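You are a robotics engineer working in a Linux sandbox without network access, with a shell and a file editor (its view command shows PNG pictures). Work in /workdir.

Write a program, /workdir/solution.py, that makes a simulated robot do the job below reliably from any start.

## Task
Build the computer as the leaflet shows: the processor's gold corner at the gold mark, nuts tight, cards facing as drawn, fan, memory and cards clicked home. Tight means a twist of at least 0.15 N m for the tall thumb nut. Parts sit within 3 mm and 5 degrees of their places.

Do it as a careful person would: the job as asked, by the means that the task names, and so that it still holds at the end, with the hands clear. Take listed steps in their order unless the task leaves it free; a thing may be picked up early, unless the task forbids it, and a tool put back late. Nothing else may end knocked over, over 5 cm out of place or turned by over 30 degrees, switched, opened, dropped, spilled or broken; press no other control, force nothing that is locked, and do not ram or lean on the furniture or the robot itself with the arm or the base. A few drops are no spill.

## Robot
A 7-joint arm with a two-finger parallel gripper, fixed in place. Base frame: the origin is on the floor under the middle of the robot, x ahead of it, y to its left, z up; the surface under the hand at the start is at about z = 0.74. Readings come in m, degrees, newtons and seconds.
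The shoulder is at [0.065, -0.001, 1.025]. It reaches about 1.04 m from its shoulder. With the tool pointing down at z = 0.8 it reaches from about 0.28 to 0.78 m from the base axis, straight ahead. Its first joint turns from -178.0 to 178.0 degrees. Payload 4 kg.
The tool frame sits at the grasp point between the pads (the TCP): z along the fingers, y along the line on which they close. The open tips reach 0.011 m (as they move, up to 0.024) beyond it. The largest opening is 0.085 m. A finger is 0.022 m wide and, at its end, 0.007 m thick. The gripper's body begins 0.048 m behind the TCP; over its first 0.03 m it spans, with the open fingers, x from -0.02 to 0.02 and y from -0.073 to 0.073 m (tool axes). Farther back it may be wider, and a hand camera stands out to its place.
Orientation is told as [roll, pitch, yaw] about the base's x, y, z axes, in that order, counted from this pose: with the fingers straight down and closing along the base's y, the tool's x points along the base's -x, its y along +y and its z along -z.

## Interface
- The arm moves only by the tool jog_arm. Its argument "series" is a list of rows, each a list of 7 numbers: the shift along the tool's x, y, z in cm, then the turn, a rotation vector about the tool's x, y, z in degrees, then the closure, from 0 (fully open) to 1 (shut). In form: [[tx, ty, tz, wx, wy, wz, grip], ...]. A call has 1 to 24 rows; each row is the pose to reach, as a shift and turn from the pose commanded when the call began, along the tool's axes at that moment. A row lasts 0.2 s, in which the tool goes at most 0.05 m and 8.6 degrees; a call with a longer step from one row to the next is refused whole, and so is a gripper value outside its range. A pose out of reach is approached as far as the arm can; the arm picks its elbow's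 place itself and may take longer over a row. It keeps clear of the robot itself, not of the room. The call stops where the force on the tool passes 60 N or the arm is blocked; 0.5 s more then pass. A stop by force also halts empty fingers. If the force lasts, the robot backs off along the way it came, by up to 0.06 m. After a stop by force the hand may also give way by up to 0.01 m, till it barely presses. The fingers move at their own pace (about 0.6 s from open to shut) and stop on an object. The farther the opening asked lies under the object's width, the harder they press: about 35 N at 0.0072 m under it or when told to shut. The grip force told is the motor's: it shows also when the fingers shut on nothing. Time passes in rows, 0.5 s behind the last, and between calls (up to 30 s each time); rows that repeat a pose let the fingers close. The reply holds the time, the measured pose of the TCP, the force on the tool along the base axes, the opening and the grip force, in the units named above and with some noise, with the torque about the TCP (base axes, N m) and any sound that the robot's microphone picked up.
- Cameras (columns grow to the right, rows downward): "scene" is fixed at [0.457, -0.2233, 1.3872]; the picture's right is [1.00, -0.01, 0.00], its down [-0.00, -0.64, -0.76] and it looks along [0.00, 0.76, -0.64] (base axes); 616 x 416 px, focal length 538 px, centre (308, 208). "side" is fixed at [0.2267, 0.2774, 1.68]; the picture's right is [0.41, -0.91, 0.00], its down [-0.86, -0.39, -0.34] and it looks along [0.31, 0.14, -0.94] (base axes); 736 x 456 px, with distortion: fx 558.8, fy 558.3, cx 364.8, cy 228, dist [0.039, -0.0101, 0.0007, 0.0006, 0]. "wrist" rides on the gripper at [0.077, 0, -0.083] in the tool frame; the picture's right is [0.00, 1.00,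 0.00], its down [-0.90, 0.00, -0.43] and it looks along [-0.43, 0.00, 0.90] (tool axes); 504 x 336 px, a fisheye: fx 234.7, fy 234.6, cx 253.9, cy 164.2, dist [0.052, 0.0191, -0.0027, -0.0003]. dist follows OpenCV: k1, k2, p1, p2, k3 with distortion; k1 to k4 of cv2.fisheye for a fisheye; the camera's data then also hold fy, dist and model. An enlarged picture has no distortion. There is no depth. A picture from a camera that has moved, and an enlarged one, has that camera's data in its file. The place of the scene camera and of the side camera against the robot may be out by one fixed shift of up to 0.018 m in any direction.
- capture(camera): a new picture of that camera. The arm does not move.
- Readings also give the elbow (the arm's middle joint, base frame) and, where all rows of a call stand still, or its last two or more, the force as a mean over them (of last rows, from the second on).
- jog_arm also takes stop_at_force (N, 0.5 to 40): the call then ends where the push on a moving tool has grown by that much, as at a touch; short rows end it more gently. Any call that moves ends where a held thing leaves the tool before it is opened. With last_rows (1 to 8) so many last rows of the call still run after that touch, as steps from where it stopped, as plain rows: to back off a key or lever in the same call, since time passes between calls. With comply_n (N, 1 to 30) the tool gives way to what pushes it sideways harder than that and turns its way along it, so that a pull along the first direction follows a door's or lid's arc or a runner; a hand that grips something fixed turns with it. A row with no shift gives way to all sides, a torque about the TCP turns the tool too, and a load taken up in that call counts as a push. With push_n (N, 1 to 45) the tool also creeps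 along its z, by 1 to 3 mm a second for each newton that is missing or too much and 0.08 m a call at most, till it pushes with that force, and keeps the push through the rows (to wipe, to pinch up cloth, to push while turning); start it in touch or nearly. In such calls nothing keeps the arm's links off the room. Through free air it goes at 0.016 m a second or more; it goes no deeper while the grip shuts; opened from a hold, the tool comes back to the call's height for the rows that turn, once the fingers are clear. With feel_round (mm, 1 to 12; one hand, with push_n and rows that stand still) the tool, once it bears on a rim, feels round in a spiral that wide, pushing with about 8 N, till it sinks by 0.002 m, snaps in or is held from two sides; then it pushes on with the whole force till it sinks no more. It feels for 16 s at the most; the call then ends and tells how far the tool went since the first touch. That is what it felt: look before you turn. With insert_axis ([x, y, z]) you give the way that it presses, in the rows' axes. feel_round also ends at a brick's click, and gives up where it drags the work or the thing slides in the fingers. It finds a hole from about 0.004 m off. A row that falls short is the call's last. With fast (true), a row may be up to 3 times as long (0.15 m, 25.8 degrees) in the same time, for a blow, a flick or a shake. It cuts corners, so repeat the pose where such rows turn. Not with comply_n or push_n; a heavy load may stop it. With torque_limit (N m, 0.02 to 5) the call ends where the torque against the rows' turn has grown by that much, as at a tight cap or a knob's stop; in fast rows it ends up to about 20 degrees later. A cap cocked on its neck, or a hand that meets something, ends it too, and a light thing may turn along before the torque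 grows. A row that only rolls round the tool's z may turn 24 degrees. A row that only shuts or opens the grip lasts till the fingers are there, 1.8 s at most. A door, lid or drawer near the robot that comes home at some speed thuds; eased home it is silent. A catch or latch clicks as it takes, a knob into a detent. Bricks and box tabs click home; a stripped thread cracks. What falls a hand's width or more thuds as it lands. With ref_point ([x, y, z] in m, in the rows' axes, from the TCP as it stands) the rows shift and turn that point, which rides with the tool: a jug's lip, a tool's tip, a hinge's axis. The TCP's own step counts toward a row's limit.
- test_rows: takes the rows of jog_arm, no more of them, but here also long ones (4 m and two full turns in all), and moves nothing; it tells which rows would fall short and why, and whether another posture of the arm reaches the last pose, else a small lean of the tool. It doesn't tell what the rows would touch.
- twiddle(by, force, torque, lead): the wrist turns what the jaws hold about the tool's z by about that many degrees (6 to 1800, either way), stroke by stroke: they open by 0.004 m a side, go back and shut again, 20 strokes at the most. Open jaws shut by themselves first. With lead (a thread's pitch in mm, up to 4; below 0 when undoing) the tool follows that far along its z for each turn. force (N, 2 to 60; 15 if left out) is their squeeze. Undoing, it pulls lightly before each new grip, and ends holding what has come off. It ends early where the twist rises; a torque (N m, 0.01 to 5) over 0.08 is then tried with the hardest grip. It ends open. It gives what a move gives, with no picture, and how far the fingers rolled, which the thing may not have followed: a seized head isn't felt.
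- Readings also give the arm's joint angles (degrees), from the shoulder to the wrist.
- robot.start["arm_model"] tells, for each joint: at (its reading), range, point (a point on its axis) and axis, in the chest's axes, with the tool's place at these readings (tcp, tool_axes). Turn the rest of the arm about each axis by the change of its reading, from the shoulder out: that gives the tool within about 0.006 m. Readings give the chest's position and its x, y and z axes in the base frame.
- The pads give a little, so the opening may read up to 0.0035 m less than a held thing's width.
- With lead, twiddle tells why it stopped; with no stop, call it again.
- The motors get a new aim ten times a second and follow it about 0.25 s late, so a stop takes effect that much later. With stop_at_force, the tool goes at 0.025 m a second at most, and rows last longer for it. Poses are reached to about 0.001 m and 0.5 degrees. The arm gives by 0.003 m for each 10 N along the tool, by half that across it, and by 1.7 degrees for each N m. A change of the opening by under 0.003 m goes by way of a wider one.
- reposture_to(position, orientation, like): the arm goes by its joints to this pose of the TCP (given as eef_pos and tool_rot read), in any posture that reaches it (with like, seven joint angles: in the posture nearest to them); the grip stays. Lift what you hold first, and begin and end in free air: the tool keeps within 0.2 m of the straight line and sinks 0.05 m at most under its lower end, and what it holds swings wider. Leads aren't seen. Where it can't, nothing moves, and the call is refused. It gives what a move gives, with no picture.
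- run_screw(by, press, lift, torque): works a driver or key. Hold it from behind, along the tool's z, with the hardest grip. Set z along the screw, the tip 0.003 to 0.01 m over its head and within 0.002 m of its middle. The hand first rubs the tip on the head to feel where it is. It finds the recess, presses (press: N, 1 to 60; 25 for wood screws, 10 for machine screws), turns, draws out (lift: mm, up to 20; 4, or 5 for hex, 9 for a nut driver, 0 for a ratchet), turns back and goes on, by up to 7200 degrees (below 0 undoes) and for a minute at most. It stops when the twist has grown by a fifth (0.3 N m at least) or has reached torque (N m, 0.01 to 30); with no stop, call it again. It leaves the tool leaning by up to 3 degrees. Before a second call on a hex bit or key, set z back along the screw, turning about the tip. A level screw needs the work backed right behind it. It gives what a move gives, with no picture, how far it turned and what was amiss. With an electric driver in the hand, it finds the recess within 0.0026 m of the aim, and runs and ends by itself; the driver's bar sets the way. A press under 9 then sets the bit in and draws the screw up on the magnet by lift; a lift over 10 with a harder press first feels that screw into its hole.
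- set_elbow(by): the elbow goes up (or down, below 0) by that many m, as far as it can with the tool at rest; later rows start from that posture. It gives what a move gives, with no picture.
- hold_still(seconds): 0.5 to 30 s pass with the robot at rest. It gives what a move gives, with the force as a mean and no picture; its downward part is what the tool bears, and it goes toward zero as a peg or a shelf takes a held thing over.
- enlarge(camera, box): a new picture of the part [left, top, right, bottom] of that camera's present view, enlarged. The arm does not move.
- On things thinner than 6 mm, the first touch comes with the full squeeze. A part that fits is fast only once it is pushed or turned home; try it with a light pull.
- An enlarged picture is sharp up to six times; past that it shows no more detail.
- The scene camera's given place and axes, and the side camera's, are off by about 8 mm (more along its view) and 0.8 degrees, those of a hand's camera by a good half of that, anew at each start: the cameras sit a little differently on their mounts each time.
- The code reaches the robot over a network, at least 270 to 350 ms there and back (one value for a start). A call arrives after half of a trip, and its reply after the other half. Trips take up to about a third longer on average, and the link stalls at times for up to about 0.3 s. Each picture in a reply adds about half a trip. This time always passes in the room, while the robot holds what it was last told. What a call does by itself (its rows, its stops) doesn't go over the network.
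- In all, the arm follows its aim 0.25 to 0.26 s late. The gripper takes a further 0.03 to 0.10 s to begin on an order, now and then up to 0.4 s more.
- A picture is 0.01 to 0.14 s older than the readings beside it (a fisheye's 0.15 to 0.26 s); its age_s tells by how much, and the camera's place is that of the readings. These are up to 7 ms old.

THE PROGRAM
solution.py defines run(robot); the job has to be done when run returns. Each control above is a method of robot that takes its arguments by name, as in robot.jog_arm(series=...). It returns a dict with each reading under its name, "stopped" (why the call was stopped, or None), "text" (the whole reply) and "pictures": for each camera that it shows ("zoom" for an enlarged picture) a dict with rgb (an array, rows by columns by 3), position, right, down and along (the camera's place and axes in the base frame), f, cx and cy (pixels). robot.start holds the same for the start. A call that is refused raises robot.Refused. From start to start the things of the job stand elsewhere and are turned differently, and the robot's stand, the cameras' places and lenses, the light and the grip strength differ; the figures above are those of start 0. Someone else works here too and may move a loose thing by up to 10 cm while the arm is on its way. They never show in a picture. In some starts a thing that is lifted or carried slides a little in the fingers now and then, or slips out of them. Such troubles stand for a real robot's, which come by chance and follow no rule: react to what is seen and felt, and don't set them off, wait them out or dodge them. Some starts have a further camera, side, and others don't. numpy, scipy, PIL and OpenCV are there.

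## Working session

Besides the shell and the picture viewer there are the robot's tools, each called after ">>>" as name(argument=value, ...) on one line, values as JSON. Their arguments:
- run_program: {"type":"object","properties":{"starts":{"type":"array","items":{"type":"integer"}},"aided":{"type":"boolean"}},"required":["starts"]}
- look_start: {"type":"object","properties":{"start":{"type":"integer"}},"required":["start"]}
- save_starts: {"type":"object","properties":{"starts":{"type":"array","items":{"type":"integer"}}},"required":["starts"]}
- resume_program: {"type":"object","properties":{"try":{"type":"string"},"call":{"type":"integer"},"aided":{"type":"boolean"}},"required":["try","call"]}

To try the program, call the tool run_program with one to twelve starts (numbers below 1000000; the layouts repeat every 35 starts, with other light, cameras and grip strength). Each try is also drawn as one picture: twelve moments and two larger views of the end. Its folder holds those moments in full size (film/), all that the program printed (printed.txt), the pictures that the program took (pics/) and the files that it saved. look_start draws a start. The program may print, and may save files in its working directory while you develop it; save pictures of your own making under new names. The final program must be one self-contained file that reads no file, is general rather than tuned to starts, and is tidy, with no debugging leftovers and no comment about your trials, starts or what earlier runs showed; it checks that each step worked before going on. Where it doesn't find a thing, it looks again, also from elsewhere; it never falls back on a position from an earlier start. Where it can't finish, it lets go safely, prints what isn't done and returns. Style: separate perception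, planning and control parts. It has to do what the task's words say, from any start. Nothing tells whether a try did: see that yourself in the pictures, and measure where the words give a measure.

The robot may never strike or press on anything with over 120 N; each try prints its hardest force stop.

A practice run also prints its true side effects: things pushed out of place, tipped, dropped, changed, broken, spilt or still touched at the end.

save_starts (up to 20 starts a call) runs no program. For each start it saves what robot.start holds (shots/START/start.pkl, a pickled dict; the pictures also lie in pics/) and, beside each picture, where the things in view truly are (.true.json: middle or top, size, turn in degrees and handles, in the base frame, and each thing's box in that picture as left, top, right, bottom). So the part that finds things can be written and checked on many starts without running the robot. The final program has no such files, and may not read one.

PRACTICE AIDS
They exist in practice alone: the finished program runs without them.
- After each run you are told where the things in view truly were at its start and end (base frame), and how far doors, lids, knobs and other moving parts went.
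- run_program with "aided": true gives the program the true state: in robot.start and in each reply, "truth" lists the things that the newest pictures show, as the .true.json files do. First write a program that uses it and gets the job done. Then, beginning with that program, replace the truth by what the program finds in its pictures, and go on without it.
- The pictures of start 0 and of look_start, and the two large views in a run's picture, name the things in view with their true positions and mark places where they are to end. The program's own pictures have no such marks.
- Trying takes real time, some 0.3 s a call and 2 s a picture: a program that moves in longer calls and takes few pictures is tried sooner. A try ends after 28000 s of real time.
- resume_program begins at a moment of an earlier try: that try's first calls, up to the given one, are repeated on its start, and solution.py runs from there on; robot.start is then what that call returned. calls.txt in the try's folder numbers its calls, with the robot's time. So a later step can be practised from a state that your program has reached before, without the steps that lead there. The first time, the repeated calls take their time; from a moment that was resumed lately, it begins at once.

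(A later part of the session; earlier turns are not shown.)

>>> run_program(starts=[143,156,163,173,174,175,176,177,178,179,180,181], aided=true)

```text
start 143: the program crashed; ended at 1150 s after 475 calls; force stops 0; side effects: none; picture: runs/030_start143/film.png
truly, at the start (base frame, m): main board middle [0.419, 0.395, 0.769], turned -46.0 degrees; processor middle [0.259, 0.344, 0.764], turned -42.0 degrees; heat sink middle [0.183, 0.443, 0.766], turned -49.0 degrees; tall thumb nut middle [0.097, 0.608, 0.749], turned 35.0 degrees; tall thumb nut middle [0.252, 0.515, 0.772], turned -61.0 degrees; tall thumb nut middle [0.238, 0.599, 0.772], turned -125.0 degrees; tall thumb nut middle [0.299, 0.583, 0.772], turned -35.0 degrees; orange fan middle [0.32, 0.277, 0.758], turned -41.0 degrees; memory module middle [0.567, 0.337, 0.767], turned -46.0 degrees; memory module middle [0.593, 0.311, 0.767], turned -46.0 degrees; memory module middle [0.619, 0.285, 0.767], turned -46.0 degrees; memory module middle [0.645, 0.258, 0.767], turned -46.0 degrees; red graphics card middle [0.536, 0.236, 0.78], turned -46.0 degrees; blue flash drive middle [0.466, 0.133, 0.773], turned -46.0 degrees; yellow sound card middle [0.487, 0.2, 0.774], turned -46.0 degrees; purple radio card middle [0.405, 0.193, 0.77], turned -46.0 degrees
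truly, at the end (base frame, m): main board middle [0.411, 0.389, 0.769], turned -42.0 degrees; processor middle [0.432, 0.413, 0.774], turned -42.0 degrees; heat sink middle [0.433, 0.412, 0.793], turned -42.0 degrees; tall thumb nut middle [0.097, 0.608, 0.749], turned 35.0 degrees; tall thumb nut middle [0.252, 0.515, 0.772], turned -61.0 degrees; tall thumb nut middle [0.238, 0.598, 0.772], turned -125.0 degrees; tall thumb nut middle [0.299, 0.583, 0.772], turned -35.0 degrees; orange fan middle [0.433, 0.412, 0.812], turned -42.0 degrees; memory module middle [0.567, 0.337, 0.767], turned -46.0 degrees; memory module middle [0.593, 0.311, 0.767], turned -46.0 degrees; memory module middle [0.619, 0.285, 0.767], turned -46.0 degrees; memory module middle [0.645, 0.258, 0.767], turned -46.0 degrees; red graphics card middle [0.319, 0.331, 0.769], turned -48.0 degrees; blue flash drive middle [0.434, 0.317, 0.792], turned -42.0 degrees; yellow sound card middle [0.337, 0.382, 0.779], turned -46.0 degrees; purple radio card middle [0.405, 0.192, 0.77], turned -46.0 degrees
Setback with the yellow sound card: the yellow sound card does not show in its place.
Setback with the yellow sound card: the yellow sound card has moved.
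Setback with the yellow sound card: the yellow sound card does not show in its place.
Setback with the yellow sound card: the fingers met something beside the yellow sound card.
Traceback (most recent call last):
  File "solution.py", line 1759, in install
    self.advance(kind, seat, 10. * setbacks)
    ~~~~~~~~~~~~^^^^^^^^^^^^^^^^^^^^^^^^^^^^
  File "solution.py", line 1748, in advance
    hand.deliver(transfer)
    ~~~~~~~~~~~~^^^^^^^^^^
  File "solution.py", line 1669, in deliver
    self.take(transfer)
    ~~~~~~~~~^^^^^^^^^^
  File "solution.py", line 1540, in take
    raise Setback(f'the fingers met something beside the {part.kind.name}')
<run_path>.Setback: the fingers met something beside the yellow sound card

During handling of the above exception, another exception occurred:

Traceback (most recent call last):
  File "solution.py", line 1800, in run
    left = builder.build(steps)
  File "solution.py", line 1776, in build
    if not self.install(*step):
           ~~~~~~~~~~~~^^^^^^^
  File "solution.py", line 1762, in install
    note('SETBACK', setback)  #dev
    ~~~~^^^^^^^^^^^^^^^^^^^^
  File "solution.py", line 1849, in note
    if WATCH.get('t', 0) > LIMIT and a and a[0] in ('SETBACK', 'tap', 'seek'): raise RuntimeError('time limit')
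                                                                               ^^^^^^^^^^^^^^^^^^^^^^^^^^^^^^^^
RuntimeError: time limit

start 156: the program crashed; ended at 1113 s after 424 calls; force stops 0; side effects: wj pc sound is still touched; picture: runs/030_start156/film.png
truly, at the start (base frame, m): main board middle [0.413, 0.407, 0.769], turned -45.0 degrees; processor middle [0.254, 0.354, 0.764], turned -41.0 degrees; heat sink middle [0.215, 0.655, 0.762], turned 95.0 degrees; tall thumb nut middle [0.235, 0.537, 0.772], turned 172.0 degrees; tall thumb nut middle [0.258, 0.499, 0.772], turned -45.0 degrees; tall thumb nut middle [0.3, 0.609, 0.772], turned -112.0 degrees; tall thumb nut middle [0.383, 0.567, 0.772], turned 7.0 degrees; orange fan middle [0.316, 0.288, 0.758], turned -40.0 degrees; memory module middle [0.562, 0.35, 0.767], turned -45.0 degrees; memory module middle [0.588, 0.324, 0.767], turned -45.0 degrees; memory module middle [0.614, 0.298, 0.767], turned -45.0 degrees; memory module middle [0.641, 0.272, 0.767], turned -45.0 degrees; red graphics card middle [0.532, 0.248, 0.78], turned -45.0 degrees; blue flash drive middle [0.463, 0.145, 0.773], turned -45.0 degrees; yellow sound card middle [0.484, 0.212, 0.774], turned -45.0 degrees; purple radio card middle [0.402, 0.204, 0.77], turned -45.0 degrees
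truly, at the end (base frame, m): main board middle [0.409, 0.403, 0.769], turned -44.0 degrees; processor middle [0.254, 0.353, 0.764], turned -41.0 degrees; heat sink middle [0.215, 0.655, 0.762], turned 95.0 degrees; tall thumb nut middle [0.235, 0.536, 0.772], turned 172.0 degrees; tall thumb nut middle [0.258, 0.498, 0.772], turned -45.0 degrees; tall thumb nut middle [0.3, 0.609, 0.772], turned -112.0 degrees; tall thumb nut middle [0.383, 0.567, 0.772], turned 7.0 degrees; orange fan middle [0.316, 0.288, 0.758], turned -40.0 degrees; memory module middle [0.562, 0.35, 0.767], turned -45.0 degrees; memory module middle [0.588, 0.324, 0.767], turned -45.0 degrees; memory module middle [0.614, 0.298, 0.767], turned -45.0 degrees; memory module middle [0.64, 0.272, 0.767], turned -45.0 degrees; red graphics card middle [0.532, 0.248, 0.78], turned -45.0 degrees; blue flash drive middle [0.463, 0.145, 0.773], turned -45.0 degrees; yellow sound card middle [0.319, 0.384, 0.797], turned -44.0 degrees; purple radio card middle [0.37, 0.276, 0.754], turned -67.0 degrees
Setback with the yellow sound card: the yellow sound card does not show in its place.
Setback with the yellow sound card: the yellow sound card does not show in its place.
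Setback with the yellow sound card: the yellow sound card does not show in its place.
Setback with the yellow sound card: the fingers met something beside the yellow sound card.
Setback with the yellow sound card: the fingers met something beside the yellow sound card.
Traceback (most recent call last):
  File "solution.py", line 1800, in run
    left = builder.build(steps)
  File "solution.py", line 1776, in build
    if not self.install(*step):
           ~~~~~~~~~~~~^^^^^^^
  File "solution.py", line 1759, in install
    self.advance(kind, seat, 10. * setbacks)
    ~~~~~~~~~~~~^^^^^^^^^^^^^^^^^^^^^^^^^^^^
  File "solution.py", line 1748, in advance
    hand.deliver(transfer)
    ~~~~~~~~~~~~^^^^^^^^^^
  File "solution.py", line 1671, in deliver
    self.put()
    ~~~~~~~~^^
  File "solution.py", line 1606, in put
    heights[aside] = height = self.tap(aside, start)
                              ~~~~~~~~^^^^^^^^^^^^^^
  File "solution.py", line 1583, in tap
    note('tap', np.array(aside), gap(self.load.goal.pose, self.carried), arm.force)  #dev
    ~~~~^^^^^^^^^^^^^^^^^^^^^^^^^^^^^^^^^^^^^^^^^^^^^^^^^^^^^^^^^^^^^^^^^^^^^^^^^^^
  File "solution.py", line 1849, in note
    if WATCH.get('t', 0) > LIMIT and a and a[0] in ('SETBACK', 'tap', 'seek'): raise RuntimeError('time limit')
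                                                                               ^^^^^^^^^^^^^^^^^^^^^^^^^^^^^^^^
RuntimeError: time limit

start 163: the program ran to its end; ended at 863 s after 372 calls; force stops 0; side effects: none; picture: runs/030_start163/film.png
truly, at the start (base frame, m): main board middle [0.555, 0.336, 0.769], turned -45.0 degrees; processor middle [0.396, 0.283, 0.764], turned -41.0 degrees; heat sink middle [0.33, 0.582, 0.761], turned -159.0 degrees; tall thumb nut middle [0.36, 0.48, 0.772], turned 171.0 degrees; tall thumb nut middle [0.4, 0.428, 0.772], turned -45.0 degrees; tall thumb nut middle [0.433, 0.493, 0.772], turned 73.0 degrees; tall thumb nut middle [0.512, 0.52, 0.772], turned 132.0 degrees; orange fan middle [0.457, 0.217, 0.758], turned -40.0 degrees; memory module middle [0.704, 0.279, 0.767], turned -45.0 degrees; memory module middle [0.73, 0.253, 0.767], turned -45.0 degrees; memory module middle [0.756, 0.227, 0.767], turned -45.0 degrees; memory module middle [0.782, 0.201, 0.767], turned -45.0 degrees; red graphics card middle [0.674, 0.177, 0.78], turned -45.0 degrees; blue flash drive middle [0.605, 0.074, 0.773], turned -45.0 degrees; yellow sound card middle [0.625, 0.141, 0.774], turned -45.0 degrees; purple radio card middle [0.543, 0.133, 0.77], turned -45.0 degrees
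truly, at the end (base frame, m): main board middle [0.555, 0.336, 0.769], turned -45.0 degrees; processor middle [0.396, 0.283, 0.764], turned -41.0 degrees; heat sink middle [0.329, 0.582, 0.761], turned -159.0 degrees; tall thumb nut middle [0.36, 0.48, 0.772], turned 171.0 degrees; tall thumb nut middle [0.399, 0.428, 0.772], turned -45.0 degrees; tall thumb nut middle [0.433, 0.493, 0.772], turned 73.0 degrees; tall thumb nut middle [0.512, 0.52, 0.772], turned 132.0 degrees; orange fan middle [0.457, 0.217, 0.758], turned -40.0 degrees; memory module middle [0.531, 0.405, 0.786], turned -45.0 degrees; memory module middle [0.514, 0.422, 0.786], turned 135.0 degrees; memory module middle [0.624, 0.312, 0.786], turned -45.0 degrees; memory module middle [0.641, 0.295, 0.785], turned -45.0 degrees; red graphics card middle [0.5, 0.329, 0.798], turned -45.0 degrees; blue flash drive middle [0.604, 0.074, 0.773], turned -45.0 degrees; yellow sound card middle [0.466, 0.318, 0.792], turned -45.0 degrees; purple radio card middle [0.543, 0.133, 0.77], turned -45.0 degrees
Setback with the memory module: the part slipped out of the fingers.
Setback with the memory module: the memory module has moved.
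Setback with the memory module: the memory module has moved.
time 862.7 calls 372 cpu 123
The computer is built.

start 173: the program ran to its end; ended at 587 s after 174 calls; force stops 0; side effects: none; picture: runs/030_start173/film.png
truly, at the start (base frame, m): main board middle [0.481, 0.473, 0.769], turned -46.0 degrees; processor middle [0.321, 0.422, 0.764], turned -42.0 degrees; heat sink middle [0.205, 0.66, 0.761], turned -149.0 degrees; tall thumb nut middle [0.285, 0.61, 0.772], turned -46.0 degrees; tall thumb nut middle [0.313, 0.589, 0.772], turned -141.0 degrees; tall thumb nut middle [0.324, 0.699, 0.772], turned -61.0 degrees; tall thumb nut middle [0.41, 0.656, 0.772], turned -65.0 degrees; orange fan middle [0.382, 0.356, 0.758], turned -41.0 degrees; memory module middle [0.629, 0.415, 0.767], turned -46.0 degrees; memory module middle [0.654, 0.388, 0.767], turned -46.0 degrees; memory module middle [0.68, 0.362, 0.767], turned -46.0 degrees; memory module middle [0.706, 0.335, 0.767], turned -46.0 degrees; red graphics card middle [0.597, 0.313, 0.78], turned -46.0 degrees; blue flash drive middle [0.527, 0.211, 0.773], turned -46.0 degrees; yellow sound card middle [0.548, 0.278, 0.774], turned -46.0 degrees; purple radio card middle [0.466, 0.27, 0.77], turned -46.0 degrees
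truly, at the end (base frame, m): main board middle [0.481, 0.473, 0.769], turned -46.0 degrees; processor middle [0.504, 0.495, 0.774], turned -46.0 degrees; heat sink middle [0.503, 0.496, 0.793], turned 134.0 degrees; tall thumb nut middle [0.285, 0.61, 0.772], turned -46.0 degrees; tall thumb nut middle [0.313, 0.589, 0.772], turned -141.0 degrees; tall thumb nut middle [0.324, 0.699, 0.772], turned -61.0 degrees; tall thumb nut middle [0.453, 0.496, 0.802], turned -108.0 degrees; orange fan middle [0.382, 0.356, 0.758], turned -41.0 degrees; memory module middle [0.629, 0.415, 0.767], turned -46.0 degrees; memory module middle [0.654, 0.388, 0.767], turned -46.0 degrees; memory module middle [0.68, 0.362, 0.767], turned -46.0 degrees; memory module middle [0.706, 0.335, 0.767], turned -46.0 degrees; red graphics card middle [0.597, 0.313, 0.78], turned -46.0 degrees; blue flash drive middle [0.527, 0.211, 0.773], turned -46.0 degrees; yellow sound card middle [0.548, 0.278, 0.774], turned -46.0 degrees; purple radio card middle [0.466, 0.27, 0.77], turned -46.0 degrees
time 586.2 calls 174 cpu 80
The computer is built.

start 174: the program crashed; ended at 1113 s after 455 calls; force stops 0; side effects: none; picture: runs/030_start174/film.png
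truly, at the start (base frame, m): main board middle [0.511, 0.356, 0.769], turned -46.0 degrees; processor middle [0.351, 0.307, 0.764], turned -42.0 degrees; heat sink middle [0.275, 0.407, 0.766], turned -49.0 degrees; tall thumb nut middle [0.319, 0.519, 0.772], turned 127.0 degrees; tall thumb nut middle [0.359, 0.465, 0.772], turned -43.0 degrees; tall thumb nut middle [0.385, 0.6, 0.772], turned 153.0 degrees; tall thumb nut middle [0.457, 0.496, 0.772], turned 107.0 degrees; orange fan middle [0.411, 0.239, 0.758], turned -41.0 degrees; memory module middle [0.658, 0.297, 0.767], turned -46.0 degrees; memory module middle [0.684, 0.27, 0.767], turned -46.0 degrees; memory module middle [0.71, 0.243, 0.767], turned -46.0 degrees; memory module middle [0.735, 0.216, 0.767], turned -46.0 degrees; red graphics card middle [0.626, 0.195, 0.78], turned -46.0 degrees; blue flash drive middle [0.555, 0.094, 0.773], turned -46.0 degrees; yellow sound card middle [0.577, 0.16, 0.774], turned -46.0 degrees; purple radio card middle [0.495, 0.154, 0.77], turned -46.0 degrees
truly, at the end (base frame, m): main board middle [0.511, 0.356, 0.769], turned -46.0 degrees; processor middle [0.351, 0.307, 0.764], turned -42.0 degrees; heat sink middle [0.275, 0.407, 0.766], turned -49.0 degrees; tall thumb nut middle [0.319, 0.519, 0.772], turned 127.0 degrees; tall thumb nut middle [0.359, 0.465, 0.772], turned -43.0 degrees; tall thumb nut middle [0.385, 0.6, 0.772], turned 153.0 degrees; tall thumb nut middle [0.457, 0.496, 0.772], turned 107.0 degrees; orange fan middle [0.411, 0.239, 0.758], turned -41.0 degrees; memory module middle [0.658, 0.297, 0.767], turned -46.0 degrees; memory module middle [0.684, 0.27, 0.767], turned -46.0 degrees; memory module middle [0.71, 0.243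, 0.767], turned -46.0 degrees; memory module middle [0.735, 0.217, 0.767], turned -46.0 degrees; red graphics card middle [0.632, 0.215, 0.805], turned 45.0 degrees; blue flash drive middle [0.555, 0.094, 0.773], turned -46.0 degrees; yellow sound card middle [0.577, 0.16, 0.774], turned -48.0 degrees; purple radio card middle [0.495, 0.154, 0.77], turned -46.0 degrees
Setback with the red graphics card: practice drop.
Setback with the red graphics card: the fingers have no room at the red graphics card.
Setback with the red graphics card: the red graphics card is nowhere to be seen.
Setback with the red graphics card: the red graphics card is nowhere to be seen.
Setback with the red graphics card: the red graphics card is nowhere to be seen.
Traceback (most recent call last):
  File "solution.py", line 1800, in run
    left = builder.build(steps)
  File "solution.py", line 1776, in build
    if not self.install(*step):
           ~~~~~~~~~~~~^^^^^^^
  File "solution.py", line 1759, in install
    self.advance(kind, seat, 10. * setbacks)
    ~~~~~~~~~~~~^^^^^^^^^^^^^^^^^^^^^^^^^^^^
  File "solution.py", line 1739, in advance
    planner = Planner(hand.arm.reach, bench, self.scout.find(kind), variety)
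                                             ~~~~~~~~~~~~~~~^^^^^^
  File "solution.py", line 1444, in find
    part = part or self.seek(kind, (*self.TILES, (0, 10))) or self.seek(kind, self.FAR_TILES)
                   ~~~~~~~~~^^^^^^^^^^^^^^^^^^^^^^^^^^^^^^
  File "solution.py", line 1428, in seek
    note('seek', kind.name, self.bench.on_mat(guess.middle), guess.merit, tilt_of(guess.pose))  #dev
    ~~~~^^^^^^^^^^^^^^^^^^^^^^^^^^^^^^^^^^^^^^^^^^^^^^^^^^^^^^^^^^^^^^^^^^^^^^^^^^^^^^^^^^^^^^
  File "solution.py", line 1849, in note
    if WATCH.get('t', 0) > LIMIT and a and a[0] in ('SETBACK', 'tap', 'seek'): raise RuntimeError('time limit')
                                                                               ^^^^^^^^^^^^^^^^^^^^^^^^^^^^^^^^
RuntimeError: time limit

start 175: the program ran to its end; ended at 487 s after 210 calls; force stops 0; side effects: none; picture: runs/030_start175/film.png
truly, at the start (base frame, m): main board middle [0.517, 0.429, 0.769], turned -45.0 degrees; processor middle [0.358, 0.377, 0.764], turned -41.0 degrees; heat sink middle [0.378, 0.702, 0.765], turned -157.0 degrees; tall thumb nut middle [0.376, 0.566, 0.772], turned 18.0 degrees; tall thumb nut middle [0.362, 0.522, 0.772], turned -45.0 degrees; tall thumb nut middle [0.446, 0.644, 0.772], turned 76.0 degrees; tall thumb nut middle [0.43, 0.576, 0.772], turned 142.0 degrees; orange fan middle [0.419, 0.311, 0.758], turned -40.0 degrees; memory module middle [0.666, 0.371, 0.767], turned -45.0 degrees; memory module middle [0.692, 0.345, 0.767], turned -45.0 degrees; memory module middle [0.718, 0.319, 0.767], turned -45.0 degrees; memory module middle [0.744, 0.293, 0.767], turned -45.0 degrees; red graphics card middle [0.635, 0.269, 0.78], turned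 -45.0 degrees; blue flash drive middle [0.566, 0.167, 0.773], turned -45.0 degrees; yellow sound card middle [0.586, 0.234, 0.774], turned -45.0 degrees; purple radio card middle [0.504, 0.226, 0.77], turned -45.0 degrees
truly, at the end (base frame, m): main board middle [0.517, 0.429, 0.769], turned -45.0 degrees; processor middle [0.358, 0.376, 0.764], turned -41.0 degrees; heat sink middle [0.378, 0.702, 0.765], turned -157.0 degrees; tall thumb nut middle [0.376, 0.566, 0.772], turned 18.0 degrees; tall thumb nut middle [0.362, 0.521, 0.772], turned -45.0 degrees; tall thumb nut middle [0.446, 0.644, 0.772], turned 76.0 degrees; tall thumb nut middle [0.43, 0.576, 0.772], turned 142.0 degrees; orange fan middle [0.419, 0.31, 0.758], turned -40.0 degrees; memory module middle [0.666, 0.371, 0.767], turned -45.0 degrees; memory module middle [0.692, 0.345, 0.767], turned -45.0 degrees; memory module middle [0.718, 0.319, 0.767], turned -45.0 degrees; memory module middle [0.744, 0.293, 0.767], turned -45.0 degrees; red graphics card middle [0.463, 0.422, 0.798], turned -45.0 degrees; blue flash drive middle [0.537, 0.355, 0.791], turned -45.0 degrees; yellow sound card middle [0.429, 0.412, 0.793], turned -45.0 degrees; purple radio card middle [0.504, 0.226, 0.77], turned -45.0 degrees
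Setback with the red graphics card: practice drop.
Setback with the yellow sound card: practice drop.
time 485.8 calls 210 cpu 105
The computer is built.

start 176: the program ran to its end; ended at 476 s after 209 calls; force stops 0; side effects: none; picture: runs/030_start176/film.png
truly, at the start (base frame, m): main board middle [0.484, 0.336, 0.769], turned -45.0 degrees; processor middle [0.325, 0.283, 0.764], turned -41.0 degrees; heat sink middle [0.2, 0.497, 0.762], turned 115.0 degrees; tall thumb nut middle [0.331, 0.48, 0.772], turned 150.0 degrees; tall thumb nut middle [0.351, 0.399, 0.772], turned -146.0 degrees; tall thumb nut middle [0.406, 0.535, 0.772], turned 57.0 degrees; tall thumb nut middle [0.4, 0.45, 0.772], turned 13.0 degrees; orange fan middle [0.387, 0.217, 0.758], turned -40.0 degrees; memory module middle [0.633, 0.28, 0.767], turned -45.0 degrees; memory module middle [0.659, 0.253, 0.767], turned -45.0 degrees; memory module middle [0.685, 0.227, 0.767], turned -45.0 degrees; memory module middle [0.711, 0.201, 0.767], turned -45.0 degrees; red graphics card middle [0.603, 0.177, 0.78], turned -45.0 degrees; blue flash drive middle [0.534, 0.074, 0.773], turned -45.0 degrees; yellow sound card middle [0.554, 0.142, 0.774], turned -45.0 degrees; purple radio card middle [0.472, 0.133, 0.77], turned -45.0 degrees
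truly, at the end (base frame, m): main board middle [0.484, 0.336, 0.769], turned -45.0 degrees; processor middle [0.325, 0.283, 0.764], turned -41.0 degrees; heat sink middle [0.2, 0.497, 0.762], turned 115.0 degrees; tall thumb nut middle [0.331, 0.48, 0.772], turned 150.0 degrees; tall thumb nut middle [0.351, 0.399, 0.772], turned -146.0 degrees; tall thumb nut middle [0.406, 0.535, 0.772], turned 57.0 degrees; tall thumb nut middle [0.4, 0.45, 0.772], turned 13.0 degrees; orange fan middle [0.387, 0.217, 0.758], turned -40.0 degrees; memory module middle [0.633, 0.279, 0.767], turned -45.0 degrees; memory module middle [0.659, 0.253, 0.767], turned -45.0 degrees; memory module middle [0.685, 0.227, 0.767], turned -45.0 degrees; memory module middle [0.711, 0.201, 0.767], turned -45.0 degrees; red graphics card middle [0.429, 0.329, 0.798], turned -45.0 degrees; blue flash drive middle [0.504, 0.262, 0.791], turned -45.0 degrees; yellow sound card middle [0.396, 0.318, 0.793], turned -45.0 degrees; purple radio card middle [0.472, 0.133, 0.77], turned -45.0 degrees
Setback with the red graphics card: practice drop.
Setback with the blue flash drive: practice drop.
time 475.7 calls 209 cpu 100
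The computer is built.

start 177: the program ran to its end; ended at 464 s after 209 calls; force stops 0; side effects: none; picture: runs/030_start177/film.png
truly, at the start (base frame, m): main board middle [0.484, 0.407, 0.769], turned -45.0 degrees; processor middle [0.325, 0.354, 0.764], turned -41.0 degrees; heat sink middle [0.263, 0.658, 0.761], turned -95.0 degrees; tall thumb nut middle [0.286, 0.541, 0.772], turned -45.0 degrees; tall thumb nut middle [0.329, 0.499, 0.772], turned -45.0 degrees; tall thumb nut middle [0.373, 0.595, 0.772], turned 160.0 degrees; tall thumb nut middle [0.393, 0.518, 0.772], turned -58.0 degrees; orange fan middle [0.387, 0.288, 0.758], turned -40.0 degrees; memory module middle [0.633, 0.35, 0.767], turned -45.0 degrees; memory module middle [0.659, 0.324, 0.767], turned -45.0 degrees; memory module middle [0.685, 0.298, 0.767], turned -45.0 degrees; memory module middle [0.711, 0.272, 0.767], turned -45.0 degrees; red graphics card middle [0.603, 0.248, 0.78], turned -45.0 degrees; blue flash drive middle [0.534, 0.145, 0.773], turned -45.0 degrees; yellow sound card middle [0.554, 0.212, 0.774], turned -45.0 degrees; purple radio card middle [0.472, 0.204, 0.77], turned -45.0 degrees
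truly, at the end (base frame, m): main board middle [0.484, 0.406, 0.769], turned -45.0 degrees; processor middle [0.325, 0.353, 0.764], turned -41.0 degrees; heat sink middle [0.262, 0.658, 0.761], turned -95.0 degrees; tall thumb nut middle [0.286, 0.541, 0.772], turned -45.0 degrees; tall thumb nut middle [0.329, 0.498, 0.772], turned -45.0 degrees; tall thumb nut middle [0.373, 0.595, 0.772], turned 160.0 degrees; tall thumb nut middle [0.393, 0.518, 0.772], turned -58.0 degrees; orange fan middle [0.387, 0.288, 0.758], turned -40.0 degrees; memory module middle [0.633, 0.35, 0.767], turned -45.0 degrees; memory module middle [0.659, 0.324, 0.767], turned -45.0 degrees; memory module middle [0.685, 0.298, 0.767], turned -45.0 degrees; memory module middle [0.711, 0.271, 0.767], turned -45.0 degrees; red graphics card middle [0.429, 0.4, 0.798], turned -45.0 degrees; blue flash drive middle [0.534, 0.145, 0.773], turned -45.0 degrees; yellow sound card middle [0.396, 0.389, 0.792], turned -45.0 degrees; purple radio card middle [0.479, 0.307, 0.788], turned -45.0 degrees
Setback with the red graphics card: practice drop.
Setback with the purple radio card: practice drop.
time 463.5 calls 209 cpu 98
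The computer is built.

start 178: the program ran to its end; ended at 603 s after 169 calls; force stops 0; side effects: none; picture: runs/030_start178/film.png
truly, at the start (base frame, m): main board middle [0.419, 0.395, 0.769], turned -46.0 degrees; processor middle [0.259, 0.344, 0.764], turned -42.0 degrees; heat sink middle [0.183, 0.443, 0.766], turned -49.0 degrees; tall thumb nut middle [0.097, 0.608, 0.749], turned 35.0 degrees; tall thumb nut middle [0.252, 0.515, 0.772], turned -61.0 degrees; tall thumb nut middle [0.238, 0.599, 0.772], turned -125.0 degrees; tall thumb nut middle [0.299, 0.583, 0.772], turned -35.0 degrees; orange fan middle [0.32, 0.277, 0.758], turned -41.0 degrees; memory module middle [0.567, 0.337, 0.767], turned -46.0 degrees; memory module middle [0.593, 0.311, 0.767], turned -46.0 degrees; memory module middle [0.619, 0.285, 0.767], turned -46.0 degrees; memory module middle [0.645, 0.258, 0.767], turned -46.0 degrees; red graphics card middle [0.536, 0.236, 0.78], turned -46.0 degrees; blue flash drive middle [0.466, 0.133, 0.773], turned -46.0 degrees; yellow sound card middle [0.487, 0.2, 0.774], turned -46.0 degrees; purple radio card middle [0.405, 0.193, 0.77], turned -46.0 degrees
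truly, at the end (base frame, m): main board middle [0.419, 0.395, 0.769], turned -46.0 degrees; processor middle [0.442, 0.418, 0.774], turned -46.0 degrees; heat sink middle [0.443, 0.418, 0.793], turned -45.0 degrees; tall thumb nut middle [0.097, 0.608, 0.749], turned 35.0 degrees; tall thumb nut middle [0.391, 0.418, 0.802], turned -92.0 degrees; tall thumb nut middle [0.238, 0.599, 0.772], turned -125.0 degrees; tall thumb nut middle [0.299, 0.583, 0.772], turned -35.0 degrees; orange fan middle [0.32, 0.277, 0.758], turned -41.0 degrees; memory module middle [0.567, 0.337, 0.767], turned -46.0 degrees; memory module middle [0.593, 0.311, 0.767], turned -46.0 degrees; memory module middle [0.619, 0.285, 0.767], turned -46.0 degrees; memory module middle [0.645, 0.258, 0.767], turned -46.0 degrees; red graphics card middle [0.536, 0.235, 0.78], turned -46.0 degrees; blue flash drive middle [0.466, 0.133, 0.773], turned -46.0 degrees; yellow sound card middle [0.487, 0.2, 0.774], turned -46.0 degrees; purple radio card middle [0.405, 0.192, 0.77], turned -46.0 degrees
Setback with the thumb nut: practice drop.
time 602.8 calls 169 cpu 94
The computer is built.

start 179: the program ran to its end; ended at 655 s after 202 calls; force stops 0; side effects: none; picture: runs/030_start179/film.png
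truly, at the start (base frame, m): main board middle [0.449, 0.442, 0.769], turned -45.0 degrees; processor middle [0.29, 0.389, 0.764], turned -41.0 degrees; heat sink middle [0.212, 0.488, 0.766], turned -48.0 degrees; tall thumb nut middle [0.215, 0.593, 0.772], turned 160.0 degrees; tall thumb nut middle [0.326, 0.557, 0.772], turned 34.0 degrees; tall thumb nut middle [0.336, 0.645, 0.772], turned -121.0 degrees; tall thumb nut middle [0.404, 0.613, 0.772], turned -140.0 degrees; orange fan middle [0.351, 0.323, 0.758], turned -40.0 degrees; memory module middle [0.597, 0.386, 0.767], turned -45.0 degrees; memory module middle [0.624, 0.359, 0.767], turned -45.0 degrees; memory module middle [0.65, 0.333, 0.767], turned -45.0 degrees; memory module middle [0.676, 0.307, 0.767], turned -45.0 degrees; red graphics card middle [0.567, 0.283, 0.78], turned -45.0 degrees; blue flash drive middle [0.498, 0.181, 0.773], turned -45.0 degrees; yellow sound card middle [0.519, 0.248, 0.774], turned -45.0 degrees; purple radio card middle [0.437, 0.239, 0.77], turned -45.0 degrees
truly, at the end (base frame, m): main board middle [0.449, 0.443, 0.769], turned -45.0 degrees; processor middle [0.472, 0.465, 0.774], turned -45.0 degrees; heat sink middle [0.473, 0.465, 0.793], turned -45.0 degrees; tall thumb nut middle [0.215, 0.593, 0.772], turned 160.0 degrees; tall thumb nut middle [0.523, 0.465, 0.802], turned 8.0 degrees; tall thumb nut middle [0.336, 0.645, 0.772], turned -121.0 degrees; tall thumb nut middle [0.404, 0.612, 0.772], turned -140.0 degrees; orange fan middle [0.351, 0.323, 0.758], turned -40.0 degrees; memory module middle [0.597, 0.386, 0.767], turned -45.0 degrees; memory module middle [0.624, 0.359, 0.767], turned -45.0 degrees; memory module middle [0.65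, 0.333, 0.767], turned -45.0 degrees; memory module middle [0.676, 0.307, 0.767], turned -45.0 degrees; red graphics card middle [0.567, 0.283, 0.78], turned -45.0 degrees; blue flash drive middle [0.498, 0.18, 0.773], turned -45.0 degrees; yellow sound card middle [0.519, 0.248, 0.774], turned -45.0 degrees; purple radio card middle [0.437, 0.239, 0.77], turned -45.0 degrees
Setback with the processor: practice drop.
Setback with the thumb nut: practice drop.
time 654.0 calls 202 cpu 97
The computer is built.

start 180: the program crashed; ended at 1107 s after 439 calls; force stops 0; side effects: wj pc sink is still touched; wj pc fan is still touched; picture: runs/030_start180/film.png
truly, at the start (base frame, m): main board middle [0.414, 0.477, 0.769], turned -45.0 degrees; processor middle [0.255, 0.424, 0.764], turned -41.0 degrees; heat sink middle [0.154, 0.667, 0.762], turned -153.0 degrees; tall thumb nut middle [0.275, 0.639, 0.772], turned -109.0 degrees; tall thumb nut middle [0.303, 0.557, 0.772], turned -122.0 degrees; tall thumb nut middle [0.287, 0.704, 0.772], turned -156.0 degrees; tall thumb nut middle [0.371, 0.663, 0.772], turned 137.0 degrees; orange fan middle [0.316, 0.359, 0.758], turned -40.0 degrees; memory module middle [0.562, 0.421, 0.767], turned -45.0 degrees; memory module middle [0.588, 0.395, 0.767], turned -45.0 degrees; memory module middle [0.614, 0.368, 0.767], turned -45.0 degrees; memory module middle [0.641, 0.342, 0.767], turned -45.0 degrees; red graphics card middle [0.532, 0.319, 0.78], turned -45.0 degrees; blue flash drive middle [0.463, 0.216, 0.773], turned -45.0 degrees; yellow sound card middle [0.484, 0.283, 0.774], turned -45.0 degrees; purple radio card middle [0.402, 0.274, 0.77], turned -45.0 degrees
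truly, at the end (base frame, m): main board middle [0.415, 0.478, 0.769], turned -45.0 degrees; processor middle [0.439, 0.503, 0.775], turned -45.0 degrees; heat sink middle [0.439, 0.501, 0.795], turned 135.0 degrees; tall thumb nut middle [0.275, 0.639, 0.772], turned -109.0 degrees; tall thumb nut middle [0.303, 0.557, 0.772], turned -122.0 degrees; tall thumb nut middle [0.287, 0.704, 0.772], turned -156.0 degrees; tall thumb nut middle [0.371, 0.663, 0.772], turned 137.0 degrees; orange fan middle [0.439, 0.501, 0.816], turned -46.0 degrees; memory module middle [0.562, 0.421, 0.767], turned -45.0 degrees; memory module middle [0.588, 0.395, 0.767], turned -45.0 degrees; memory module middle [0.614, 0.368, 0.767], turned -45.0 degrees; memory module middle [0.641, 0.342, 0.767], turned -45.0 degrees; red graphics card middle [0.532, 0.319, 0.78], turned -45.0 degrees; blue flash drive middle [0.463, 0.216, 0.773], turned -45.0 degrees; yellow sound card middle [0.484, 0.283, 0.774], turned -45.0 degrees; purple radio card middle [0.402, 0.274, 0.77], turned -45.0 degrees
Setback with the processor: the processor does not show in its place.
Setback with the processor: the fingers did not close on the processor.
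Setback with the processor: the fingers did not close on the processor.
Setback with the processor: the fingers did not close on the processor.
Setback with the processor: the processor does not go into its place.
Setback with the processor: the processor does not go into its place.
Setback with the processor: the processor has moved.
Setback with the processor: the processor does not show in its place.
Setback with the processor: the fingers did not close on the processor.
Setback with the fan: practice drop.
Traceback (most recent call last):
  File "solution.py", line 1800, in run
    left = builder.build(steps)
  File "solution.py", line 1776, in build
    if not self.install(*step):
           ~~~~~~~~~~~~^^^^^^^
  File "solution.py", line 1759, in install
    self.advance(kind, seat, 10. * setbacks)
    ~~~~~~~~~~~~^^^^^^^^^^^^^^^^^^^^^^^^^^^^
  File "solution.py", line 1748, in advance
    hand.deliver(transfer)
    ~~~~~~~~~~~~^^^^^^^^^^
  File "solution.py", line 1671, in deliver
    self.put()
    ~~~~~~~~^^
  File "solution.py", line 1606, in put
    heights[aside] = height = self.tap(aside, start)
                              ~~~~~~~~^^^^^^^^^^^^^^
  File "solution.py", line 1583, in tap
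    note('tap', np.array(aside), gap(self.load.goal.pose, self.carried), arm.force)  #dev
    ~~~~^^^^^^^^^^^^^^^^^^^^^^^^^^^^^^^^^^^^^^^^^^^^^^^^^^^^^^^^^^^^^^^^^^^^^^^^^^^
  File "solution.py", line 1849, in note
    if WATCH.get('t', 0) > LIMIT and a and a[0] in ('SETBACK', 'tap', 'seek'): raise RuntimeError('time limit')
                                                                               ^^^^^^^^^^^^^^^^^^^^^^^^^^^^^^^^
RuntimeError: time limit

start 181: the program crashed; ended at 1115 s after 446 calls; force stops 0; side effects: none; picture: runs/030_start181/film.png
truly, at the start (base frame, m): main board middle [0.52, 0.371, 0.769], turned -45.0 degrees; processor middle [0.361, 0.318, 0.764], turned -41.0 degrees; heat sink middle [0.283, 0.417, 0.766], turned -48.0 degrees; tall thumb nut middle [0.313, 0.552, 0.772], turned -92.0 degrees; tall thumb nut middle [0.364, 0.463, 0.772], turned -45.0 degrees; tall thumb nut middle [0.378, 0.598, 0.772], turned 40.0 degrees; tall thumb nut middle [0.435, 0.569, 0.772], turned 126.0 degrees; orange fan middle [0.422, 0.252, 0.758], turned -40.0 degrees; memory module middle [0.668, 0.315, 0.767], turned -45.0 degrees; memory module middle [0.694, 0.288, 0.767], turned -45.0 degrees; memory module middle [0.721, 0.262, 0.767], turned -45.0 degrees; memory module middle [0.747, 0.236, 0.767], turned -45.0 degrees; red graphics card middle [0.638, 0.212, 0.78], turned -45.0 degrees; blue flash drive middle [0.569, 0.11, 0.773], turned -45.0 degrees; yellow sound card middle [0.59, 0.177, 0.774], turned -45.0 degrees; purple radio card middle [0.508, 0.168, 0.77], turned -45.0 degrees
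truly, at the end (base frame, m): main board middle [0.52, 0.371, 0.769], turned -45.0 degrees; processor middle [0.542, 0.394, 0.774], turned -45.0 degrees; heat sink middle [0.542, 0.395, 0.793], turned -45.0 degrees; tall thumb nut middle [0.313, 0.552, 0.772], turned -92.0 degrees; tall thumb nut middle [0.364, 0.463, 0.772], turned -45.0 degrees; tall thumb nut middle [0.378, 0.597, 0.772], turned 40.0 degrees; tall thumb nut middle [0.435, 0.569, 0.772], turned 126.0 degrees; orange fan middle [0.422, 0.252, 0.758], turned -40.0 degrees; memory module middle [0.496, 0.441, 0.786], turned -45.0 degrees; memory module middle [0.694, 0.288, 0.767], turned -45.0 degrees; memory module middle [0.721, 0.262, 0.767], turned -45.0 degrees; memory module middle [0.747, 0.236, 0.767], turned -45.0 degrees; red graphics card middle [0.638, 0.212, 0.78], turned -45.0 degrees; blue flash drive middle [0.685, 0.237, 0.765], turned 15.0 degrees; yellow sound card middle [0.59, 0.177, 0.774], turned -45.0 degrees; purple radio card middle [0.514, 0.272, 0.788], turned -45.0 degrees
Setback with the heat sink: practice drop.
Setback with the blue flash drive: practice drop.
Setback with the blue flash drive: the fingers have no room at the blue flash drive.
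Setback with the blue flash drive: the fingers have no room at the blue flash drive.
Setback with the blue flash drive: the fingers have no room at the blue flash drive.
Setback with the blue flash drive: the fingers have no room at the blue flash drive.
Setback with the blue flash drive: the fingers have no room at the blue flash drive.
Setback with the blue flash drive: the fingers have no room at the blue flash drive.
Setback with the blue flash drive: the fingers have no room at the blue flash drive.
Setback with the blue flash drive: the fingers have no room at the blue flash drive.
Setback with the blue flash drive: the fingers have no room at the blue flash drive.
Setback with the blue flash drive: the fingers have no room at the blue flash drive.
Setback with the blue flash drive: the fingers have no room at the blue flash drive.
Traceback (most recent call last):
  File "solution.py", line 1759, in install
    self.advance(kind, seat, 10. * setbacks)
    ~~~~~~~~~~~~^^^^^^^^^^^^^^^^^^^^^^^^^^^^
  File "solution.py", line 1746, in advance
    raise Setback(f'the fingers have no room at the {kind.name}')
<run_path>.Setback: the fingers have no room at the blue flash drive

During handling of the above exception, another exception occurred:

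Traceback (most recent call last):
  File "solution.py", line 1800, in run
    left = builder.build(steps)
  File "solution.py", line 1779, in build
    if self.troubled and SEATINGS[kind].push and not self.install(kind, seat)]
                                                     ~~~~~~~~~~~~^^^^^^^^^^^^
  File "solution.py", line 1762, in install
    note('SETBACK', setback)  #dev
    ~~~~^^^^^^^^^^^^^^^^^^^^
  File "solution.py", line 1849, in note
    if WATCH.get('t', 0) > LIMIT and a and a[0] in ('SETBACK', 'tap', 'seek'): raise RuntimeError('time limit')
                                                                               ^^^^^^^^^^^^^^^^^^^^^^^^^^^^^^^^
RuntimeError: time limit
```

```bash
cd /workdir; awk '/== fan/{f=1} f' runs/030_start143/log.txt | grep -v "ease\|true off\|hover\|in hand\| grip " | cut -c1-140 | head -52; echo; grep -v "ease\|true off\|hover\|in hand\| grip \|survey\|board" runs/030_start156/log.txt | cut -c1-140 | head -24
```

```text
[107 258s] == fan
[113 271s] measure fan 0.66 [-0.3  0.2 -1. ] 2.35 -0.95
[113 271s] plan 1 lean 0.00 0.00 to [ 0.  32.2] 0.00 area 156.00
[123 294s] board [-0.  -0.1 -0. ] 0.97
[125 302s]   heard snap
[125 302s] tap [0 0] [-0.4  0.2  0.4 -0.  -0.3  0.1] [-0.2  0.5 -0.3]
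[126 306s] pressed [-1.5 -1.2  5.6]
[136 326s] board [-0.  -0.1  0. ] 0.92
[136 326s] confirm fan [-0.6  0.7  0. ] 0.83 0.71
[136 326s] == red graphics card
[142 338s] measure red graphics card 0.81 [-0.   0.1 -0.2] 0.24 1.26
[142 338s] plan 0 lean 0.00 0.00 to [-34. -38.] 0.00 area 472.50
[153 366s] board [ 0.2 -0.3 -0.2] 0.99
[155 372s] tap [0 0] [ 0.   0.6  4.6 -0.  -0.  -0.1] [ 0.1 -0.7 -0.6]
[156 377s] pressed [-1.6 -1.4  7.3]
[162 388s] tap [2.5 0. ] [ 1.5 -0.   4.3 -0.1 -0.  -0.1] [-0.4  0.1 -0.6]
[163 392s] pressed [-1.8  0.3  7.7]
[169 404s] tap [-2.5  0. ] [-1.9  0.5  4.   0.2 -0.1 -0.1] [ 0.4  0.5 -0.1]
[170 408s] pressed [ 0.5 -1.2  7.7]
[175 418s] tap [0 2] [ 0.4  1.   4.6 -0.3  0.2 -0.1] [ 0.3 -0.3  0.4]
[176 422s] pressed [-1.4 -1.3  7.3]
[182 433s] tap [ 0 -2] [-0.3 -2.7  5.   0.  -0.2  0.1] [-0.4 -0.4  1.4]
[183 438s] pressed [-1.5 -1.4  7.7]
[188 448s] tap [5 0] [ 4.8 -0.2  4.8  0.  -0.3  0.1] [0.3 0.  0.5]
[189 452s] pressed [-1.8  0.7  7.3]
[197 470s] touch [-0.6 -0.5  3.   0.   0.   0. ]
[198 474s] pressed [-1.3 -1.9 19.6]
[210 494s] board [-0.3  0.4  0.1] 0.91
[210 494s] confirm red graphics card [ -0.5   7.4 -28. ] 18.57 -0.05
[210 494s] == blue flash drive
[216 507s] measure blue flash drive 0.81 [-0.3  0.2 -0.7] 0.28 0.75
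[216 507s] plan 0 lean 0.00 0.00 to [ 65.9 -38. ] 0.00 area 442.00
[226 530s] board [0.  0.  0.1] 0.99
[228 536s] tap [0 0] [ 0.2  0.4  4.6 -0.  -0.1 -0.1] [ 0.   0.9 -0.3]
[229 540s] pressed [-0.8 -0.4  8.3]
[234 551s] tap [2.5 0. ] [ 1.7  0.3  4.4 -0.  -0.1 -0.1] [-0.5  1.3  0.6]
[235 555s] pressed [-1.1  0.2  8.4]
[241 566s] tap [-2.5  0. ] [-2.   0.2  4.3  0.3 -0.  -0.1] [1.  0.4 0.7]
[242 571s] pressed [-0.2 -0.8  8.4]
[248 582s] tap [0 2] [ 0.4  0.5  4.6  0.   0.  -0.1] [-1.2 -1.7 -1.2]
[249 586s] pressed [-1.5 -1.1  8.2]
[256 598s] tap [ 0 -2] [-0.6 -0.2  5.8  0.2 -0.  -0.1] [ 1.8  2.8 -0.3]
[257 603s] pressed [0.3 1.  8.1]
[264 618s] touch [ 0.3 -0.1 -1.8  0.   0.   0. ]
[265 622s]   heard snap
[265 622s] pressed [-1.7 -0.9 36.7]
[277 642s] board [ 0.1 -0.3  0.1] 0.80
[277 642s] confirm blue flash drive [-0.2 -0.4 -0.2] 1.01 0.82
[277 642s] == yellow sound card
[283 655s] measure yellow sound card 0.74 [ 0.1 -0.1 -0.2] 0.15 1.25
[283 655s] plan 0 lean 0.00 0.00 to [-49.8 -72.3] 0.00 area 312.00
[293 677s] board [ 0.1  2.  -0.1] 0.82

[17 30s] calibrated [413.5 406.3 750.6  -0.   -0.  -45. ] [-1.1  1.9 -3.2 -0.1 -0.3  0.1] 0.98
[47 96s] == purple radio card
[53 139s] measure purple radio card 0.66 [-0.  -0.  -0.6] 0.17 0.92
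[53 139s] plan 0 lean 0.00 0.00 to [ 66. -72.] 0.00 area 336.00
[65 168s] tap [0 0] [-0.2  0.2  4.7 -0.1 -0.1 -0. ] [ 0.2  0.8 -0.7]
[66 172s] pressed [-1.3 -0.3  8.3]
[74 189s] touch [-0.6  0.4 -1.6  0.   0.   0. ]
[75 193s] pressed [ 2.1  3.1 28.2]
[86 213s] confirm purple radio card [ -1.9   4.7 -22.5] 8.85 0.37
[86 213s] == yellow sound card
[92 226s] measure yellow sound card 0.70 [ 0.1  0.1 -0.6] 0.06 0.95
[92 226s] plan 0 lean 0.00 0.00 to [-49.8 -73.1] 0.00 area 364.00
[104 257s] tap [0 0] [ 0.1 -0.   4.8  0.4  0.1  0.2] [ 1.7  2.1 -0.3]
[105 261s] pressed [0.  0.6 7.9]
[112 276s] touch [-0.3  0.8 -2.8  0.   0.   0. ]
[113 281s]   heard snap
[113 281s] pressed [ 4.1  6.1 33.5]
[126 303s] confirm yellow sound card [ 0.8 14.4 -0. ] 38.35 0.82
[126 303s] SETBACK the yellow sound card does not show in its place
[133 317s] measure yellow sound card 0.84 [-0.2  0.3  0.4] 38.33 19.82
[133 317s] plan 1 lean 18.33 20.00 to [187.1 -84.7] 0.00 area 80.00
[139 334s]   heard pop
[144 349s] tap [0 0] [0.  0.  3.2 0.1 0.  0.3] [-0.2 -1.6 -0.6]
[147 356s] tap [1.4 0. ] [ 1.   0.2  3.5  0.1 -0.  -0.2] [-0.1  0.1  0.6]
```

```bash
cd /workdir; grep -h " confirm " runs/028_*/log.txt | sed 's/.*confirm //; s/\[.*\]//' | awk '{m=$NF; $NF=""; $(NF-1)=""; k=$0; if(m<0.5) lo[k]=lo[k]" "m; n[k]++} END{for(k in n) print k, n[k], "low:", lo[k]}'; F="ease\|survey\|board"; grep -v "$F" runs/030_start174/log.txt | cut -c1-150 | sed -n 6,40p; echo; grep -v "$F" runs/030_start180/log.txt | cut -c1-150 | sed -n 2,48p
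```

```text
purple radio card   10 low: 
processor   12 low: 
red graphics card   9 low: 
yellow sound card   10 low: 
heat sink   11 low: 
fan   15 low: 
blue flash drive   10 low: 
memory module   44 low: 
thumb nut   48 low: 
[55 139s] hover [-0. -0. -0.] 0.96 0.88
[57 145s] grip [ 0.2  0.2 -0.3 -0.  -0.  -0.1] [ 0.3  0.1 -0.4  0.   0.1 -0.1] 13.10 23.10 [ 0.3 -0.1  0.1]
[58 147s] PRACTICE DROP red graphics card
[60 150s] SETBACK practice drop
[68 168s] seek red graphics card [195.7 -56.2] 0.87 90.56
[74 182s] measure red graphics card 0.90 [-0.1  0.1  0.2] 90.54 -15.58
[74 182s]   true off [0.1 0.5 1. ] tilt 90.54 90
[80 199s] spots [array([-199.4,   35.3]), array([-199.4,   79. ])]
[80 199s] shove [126.4 -56.1] [170.4 -56.1]
[86 225s] SETBACK the fingers have no room at the red graphics card
[99 250s] measure red graphics card 0.79 [-3.1  2.5 -1.2] 93.51 -16.81
[99 250s]   true off [-0.2 -0.   0.8] tilt 93.51 93
[99 250s] plan 1 lean 39.43 55.00 to [216.1 -23.2] 90.00 area 60.00
[103 265s] hover [-0.1  0.   0.3] 0.91 0.88
[105 272s] grip [-0.8  0.5  1.4  0.1 -0.  -0.2] [-0.6  0.7  1.  -0.   0.4 -0. ] 56.80 22.90 [ 0.1 -0.3 -0.2]
[111 290s] tap [0 0] [ 0.1  0.5 -0.6 -0.3  0.1  0.1] [-0.3 -1.6  0.1]
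[120 309s] measure red graphics card 0.20 [ 14.9  -6.9 -19.7] 37.34 8.11
[126 321s] seek red graphics card [203.9 -14. ] 0.20 40.00
[132 334s] measure red graphics card 0.20 [-0.8  0.4  7.9] 43.14 25.75
[132 334s] seek red graphics card [ 79.3 -17.7] 0.05 105.87
[168 406s] seek red graphics card [183.3 -15.8] 0.07 0.00
[210 501s] seek red graphics card [166.7 -14.6] 0.20 8.47
[216 527s] measure red graphics card 0.24 [ 32.5 -28.9  33.7] 31.60 34.90
[216 527s] seek red graphics card [175.8 -17.1] 0.15 0.00
[222 551s] measure red graphics card 0.14 [ 26.1 -16.3  12.6] 28.85 20.61
[222 551s] seek red graphics card [189.7 -24. ] 0.26 155.43
[228 576s] measure red graphics card 0.23 [ 13.2   2.6 -17.1] 40.53 8.68
[228 576s] SETBACK the red graphics card is nowhere to be seen
[266 652s] seek red graphics card [183.2 -16.9] 0.05 0.00
[308 746s] seek red graphics card [162.1 -14.1] 0.18 171.88
[314 769s] measure red graphics card 0.12 [ 3.4 -2.8 22.6] 36.26 26.53
[314 769s] seek red graphics card [171.  -15.2] 0.25 171.55
[320 790s] measure red graphics card 0.12 [ 23.8 -20.1 -16.8] 15.02 5.39
[320 790s] seek red graphics card [176.8 -21.6] 0.12 0.00
[320 790s] SETBACK the red graphics card is nowhere to be seen

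[46 92s] == processor
[52 134s] measure processor 0.83 [-0.   0.1  0.6] 0.11 10.60
[52 134s]   true off [0.  0.3 0.2] tilt 0.00 0
[52 134s] plan 1 lean 0.00 0.00 to [-0. 32.] 0.00 area 65.00
[55 143s] hover [-0.2 -0.7  0. ] 0.75 0.44
[57 148s] grip [-0.6 -1.   0.2  0.1  0.   0.1] [-0.7 -0.9  0.2  0.1  0.   0.1] 37.80 32.10 [ 0.1 -0.1  0.2]
[62 157s]   in hand proces [-0.2  0.1 -0.2] tilt 1 0.10
[64 164s] tap [0 0] [-0.2 -0.2  0.1 -0.1  0.  -0.1] [-0.6 -0.6  0.7]
[73 183s] confirm processor [ 0.7 -0.2  3.8] 197.71 0.80
[73 183s] SETBACK the processor does not show in its place
[81 200s] measure processor 0.32 [-0.1  0.2 -3.8] 0.50 20.40
[81 200s]   true off [0.9 0.5 0.6] tilt 0.50 0
[81 200s] plan 1 lean 0.50 0.00 to [-0. 32.] 0.00 area 26.00
[84 210s] hover [-0.  -0.1 -0. ] 0.83 0.31
[86 215s] grip [-0.5  0.9  0.2 -0.  -0.  -0.1] [ 0.3  1.3 -2.8 -0.   0.3 -0. ] 0.20 21.70 [ 0.3 -0.4  3. ]
[87 217s] SETBACK the fingers did not close on the processor
[100 246s] measure processor 0.82 [-0.6  0.1  3.8] 177.02 24.25
[100 246s]   true off [-0.8  0.6  4.5] tilt 177.02 0
[106 260s] spots [array([-189.6, -144.2]), array([-174.9, -101.5]), array([-145.6, -144.2])]
[106 260s] plan 0 lean 12.87 75.00 to [-174.9  -98.4] 90.00 area 46.00
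[109 271s] hover [-0.6 -0.2  0. ] 0.45 0.55
[111 277s] grip [-0.6  0.6 -0.1 -0.2  0.1  0.3] [-0.3  0.8 -2.4 -0.2  0.2  0.3] 0.00 23.30 [-2.6  3.3  2.7]
[112 278s] SETBACK the fingers did not close on the processor
[119 296s] measure processor 0.75 [ 0.4 -0.7  0.2] 175.88 24.41
[119 296s]   true off [ 0.7 -1.1  4.6] tilt 175.88 0
[125 310s] spots [array([-189.6, -144.2]), array([-174.9, -101.5]), array([-145.6, -144.2])]
[125 310s] plan 0 lean 31.89 60.00 to [-174.9  -98.4] 90.00 area 14.00
[128 321s] hover [-0.8  0.6  0. ] 0.47 0.42
[130 327s] grip [ 0.6  1.7 -1.4 -0.1 -0.3  0. ] [ 0.6  1.1 -2.5 -0.   0.2  0.5] 0.10 25.90 [-1.7 -3.3  2.5]
[131 328s] SETBACK the fingers did not close on the processor
[144 356s] measure processor 0.74 [ 1.5  1.7 -0.3] 179.47 24.16
[144 356s]   true off [ 1.1 -0.4  4.4] tilt 179.47 0
[150 370s] spots [array([-189.6, -144.2]), array([-174.9, -101.5]), array([-145.6, -144.2])]
[150 370s] plan 0 lean 14.84 75.00 to [-174.9  -98.4] 90.00 area 55.50
[153 381s] hover [-1.   0.1 -0. ] 0.42 0.51
[155 386s] grip [ 1.2 -0.4  0.9  0.  -0.1  0. ] [ 1.2 -0.3  0.6  0.  -0.1  0. ] 37.90 31.80 [-0.  0. -0.]
[161 405s] tap [0 0] [-0.4  0.8 -0.3 -0.2  0.   0.1] [0.5 0.3 1. ]
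[170 426s] measure processor 0.63 [2.5 3.5 0.3] 89.69 15.95
[170 426s]   true off [ 0.1 -0.3  0.2] tilt 89.69 90
[176 437s] spots [array([-189.6, -144.2]), array([-145.6, -144.2]), array([-233.7, -144.2])]
[176 437s] plan 0 lean 14.69 75.00 to [-233.7 -144.2] 0.00 area 18.00
[179 446s] hover [-0.  -0.1 -0.2] 0.55 0.56
[181 452s] grip [-0.3 -1.3 -1.3  0.1 -0.1 -0.1] [-0.5 -1.1 -1.4  0.1 -0.1 -0.1] 37.70 32.10 [-0.1 -0.  -0.1]
[187 472s] tap [0 0] [ 0.5  0.   0.2 -0.2 -0.3  0. ] [0.  0.1 0.5]
[196 491s] measure processor 0.90 [ 1.   0.4 -0. ] 179.84 -0.02
[196 491s]   true off [0.9 0.  0.2] tilt 179.84 180
[202 502s] spots [array([-174.9, -144.2]), array([-174.9, -101.5]), array([-130.9, -144.2])]
```

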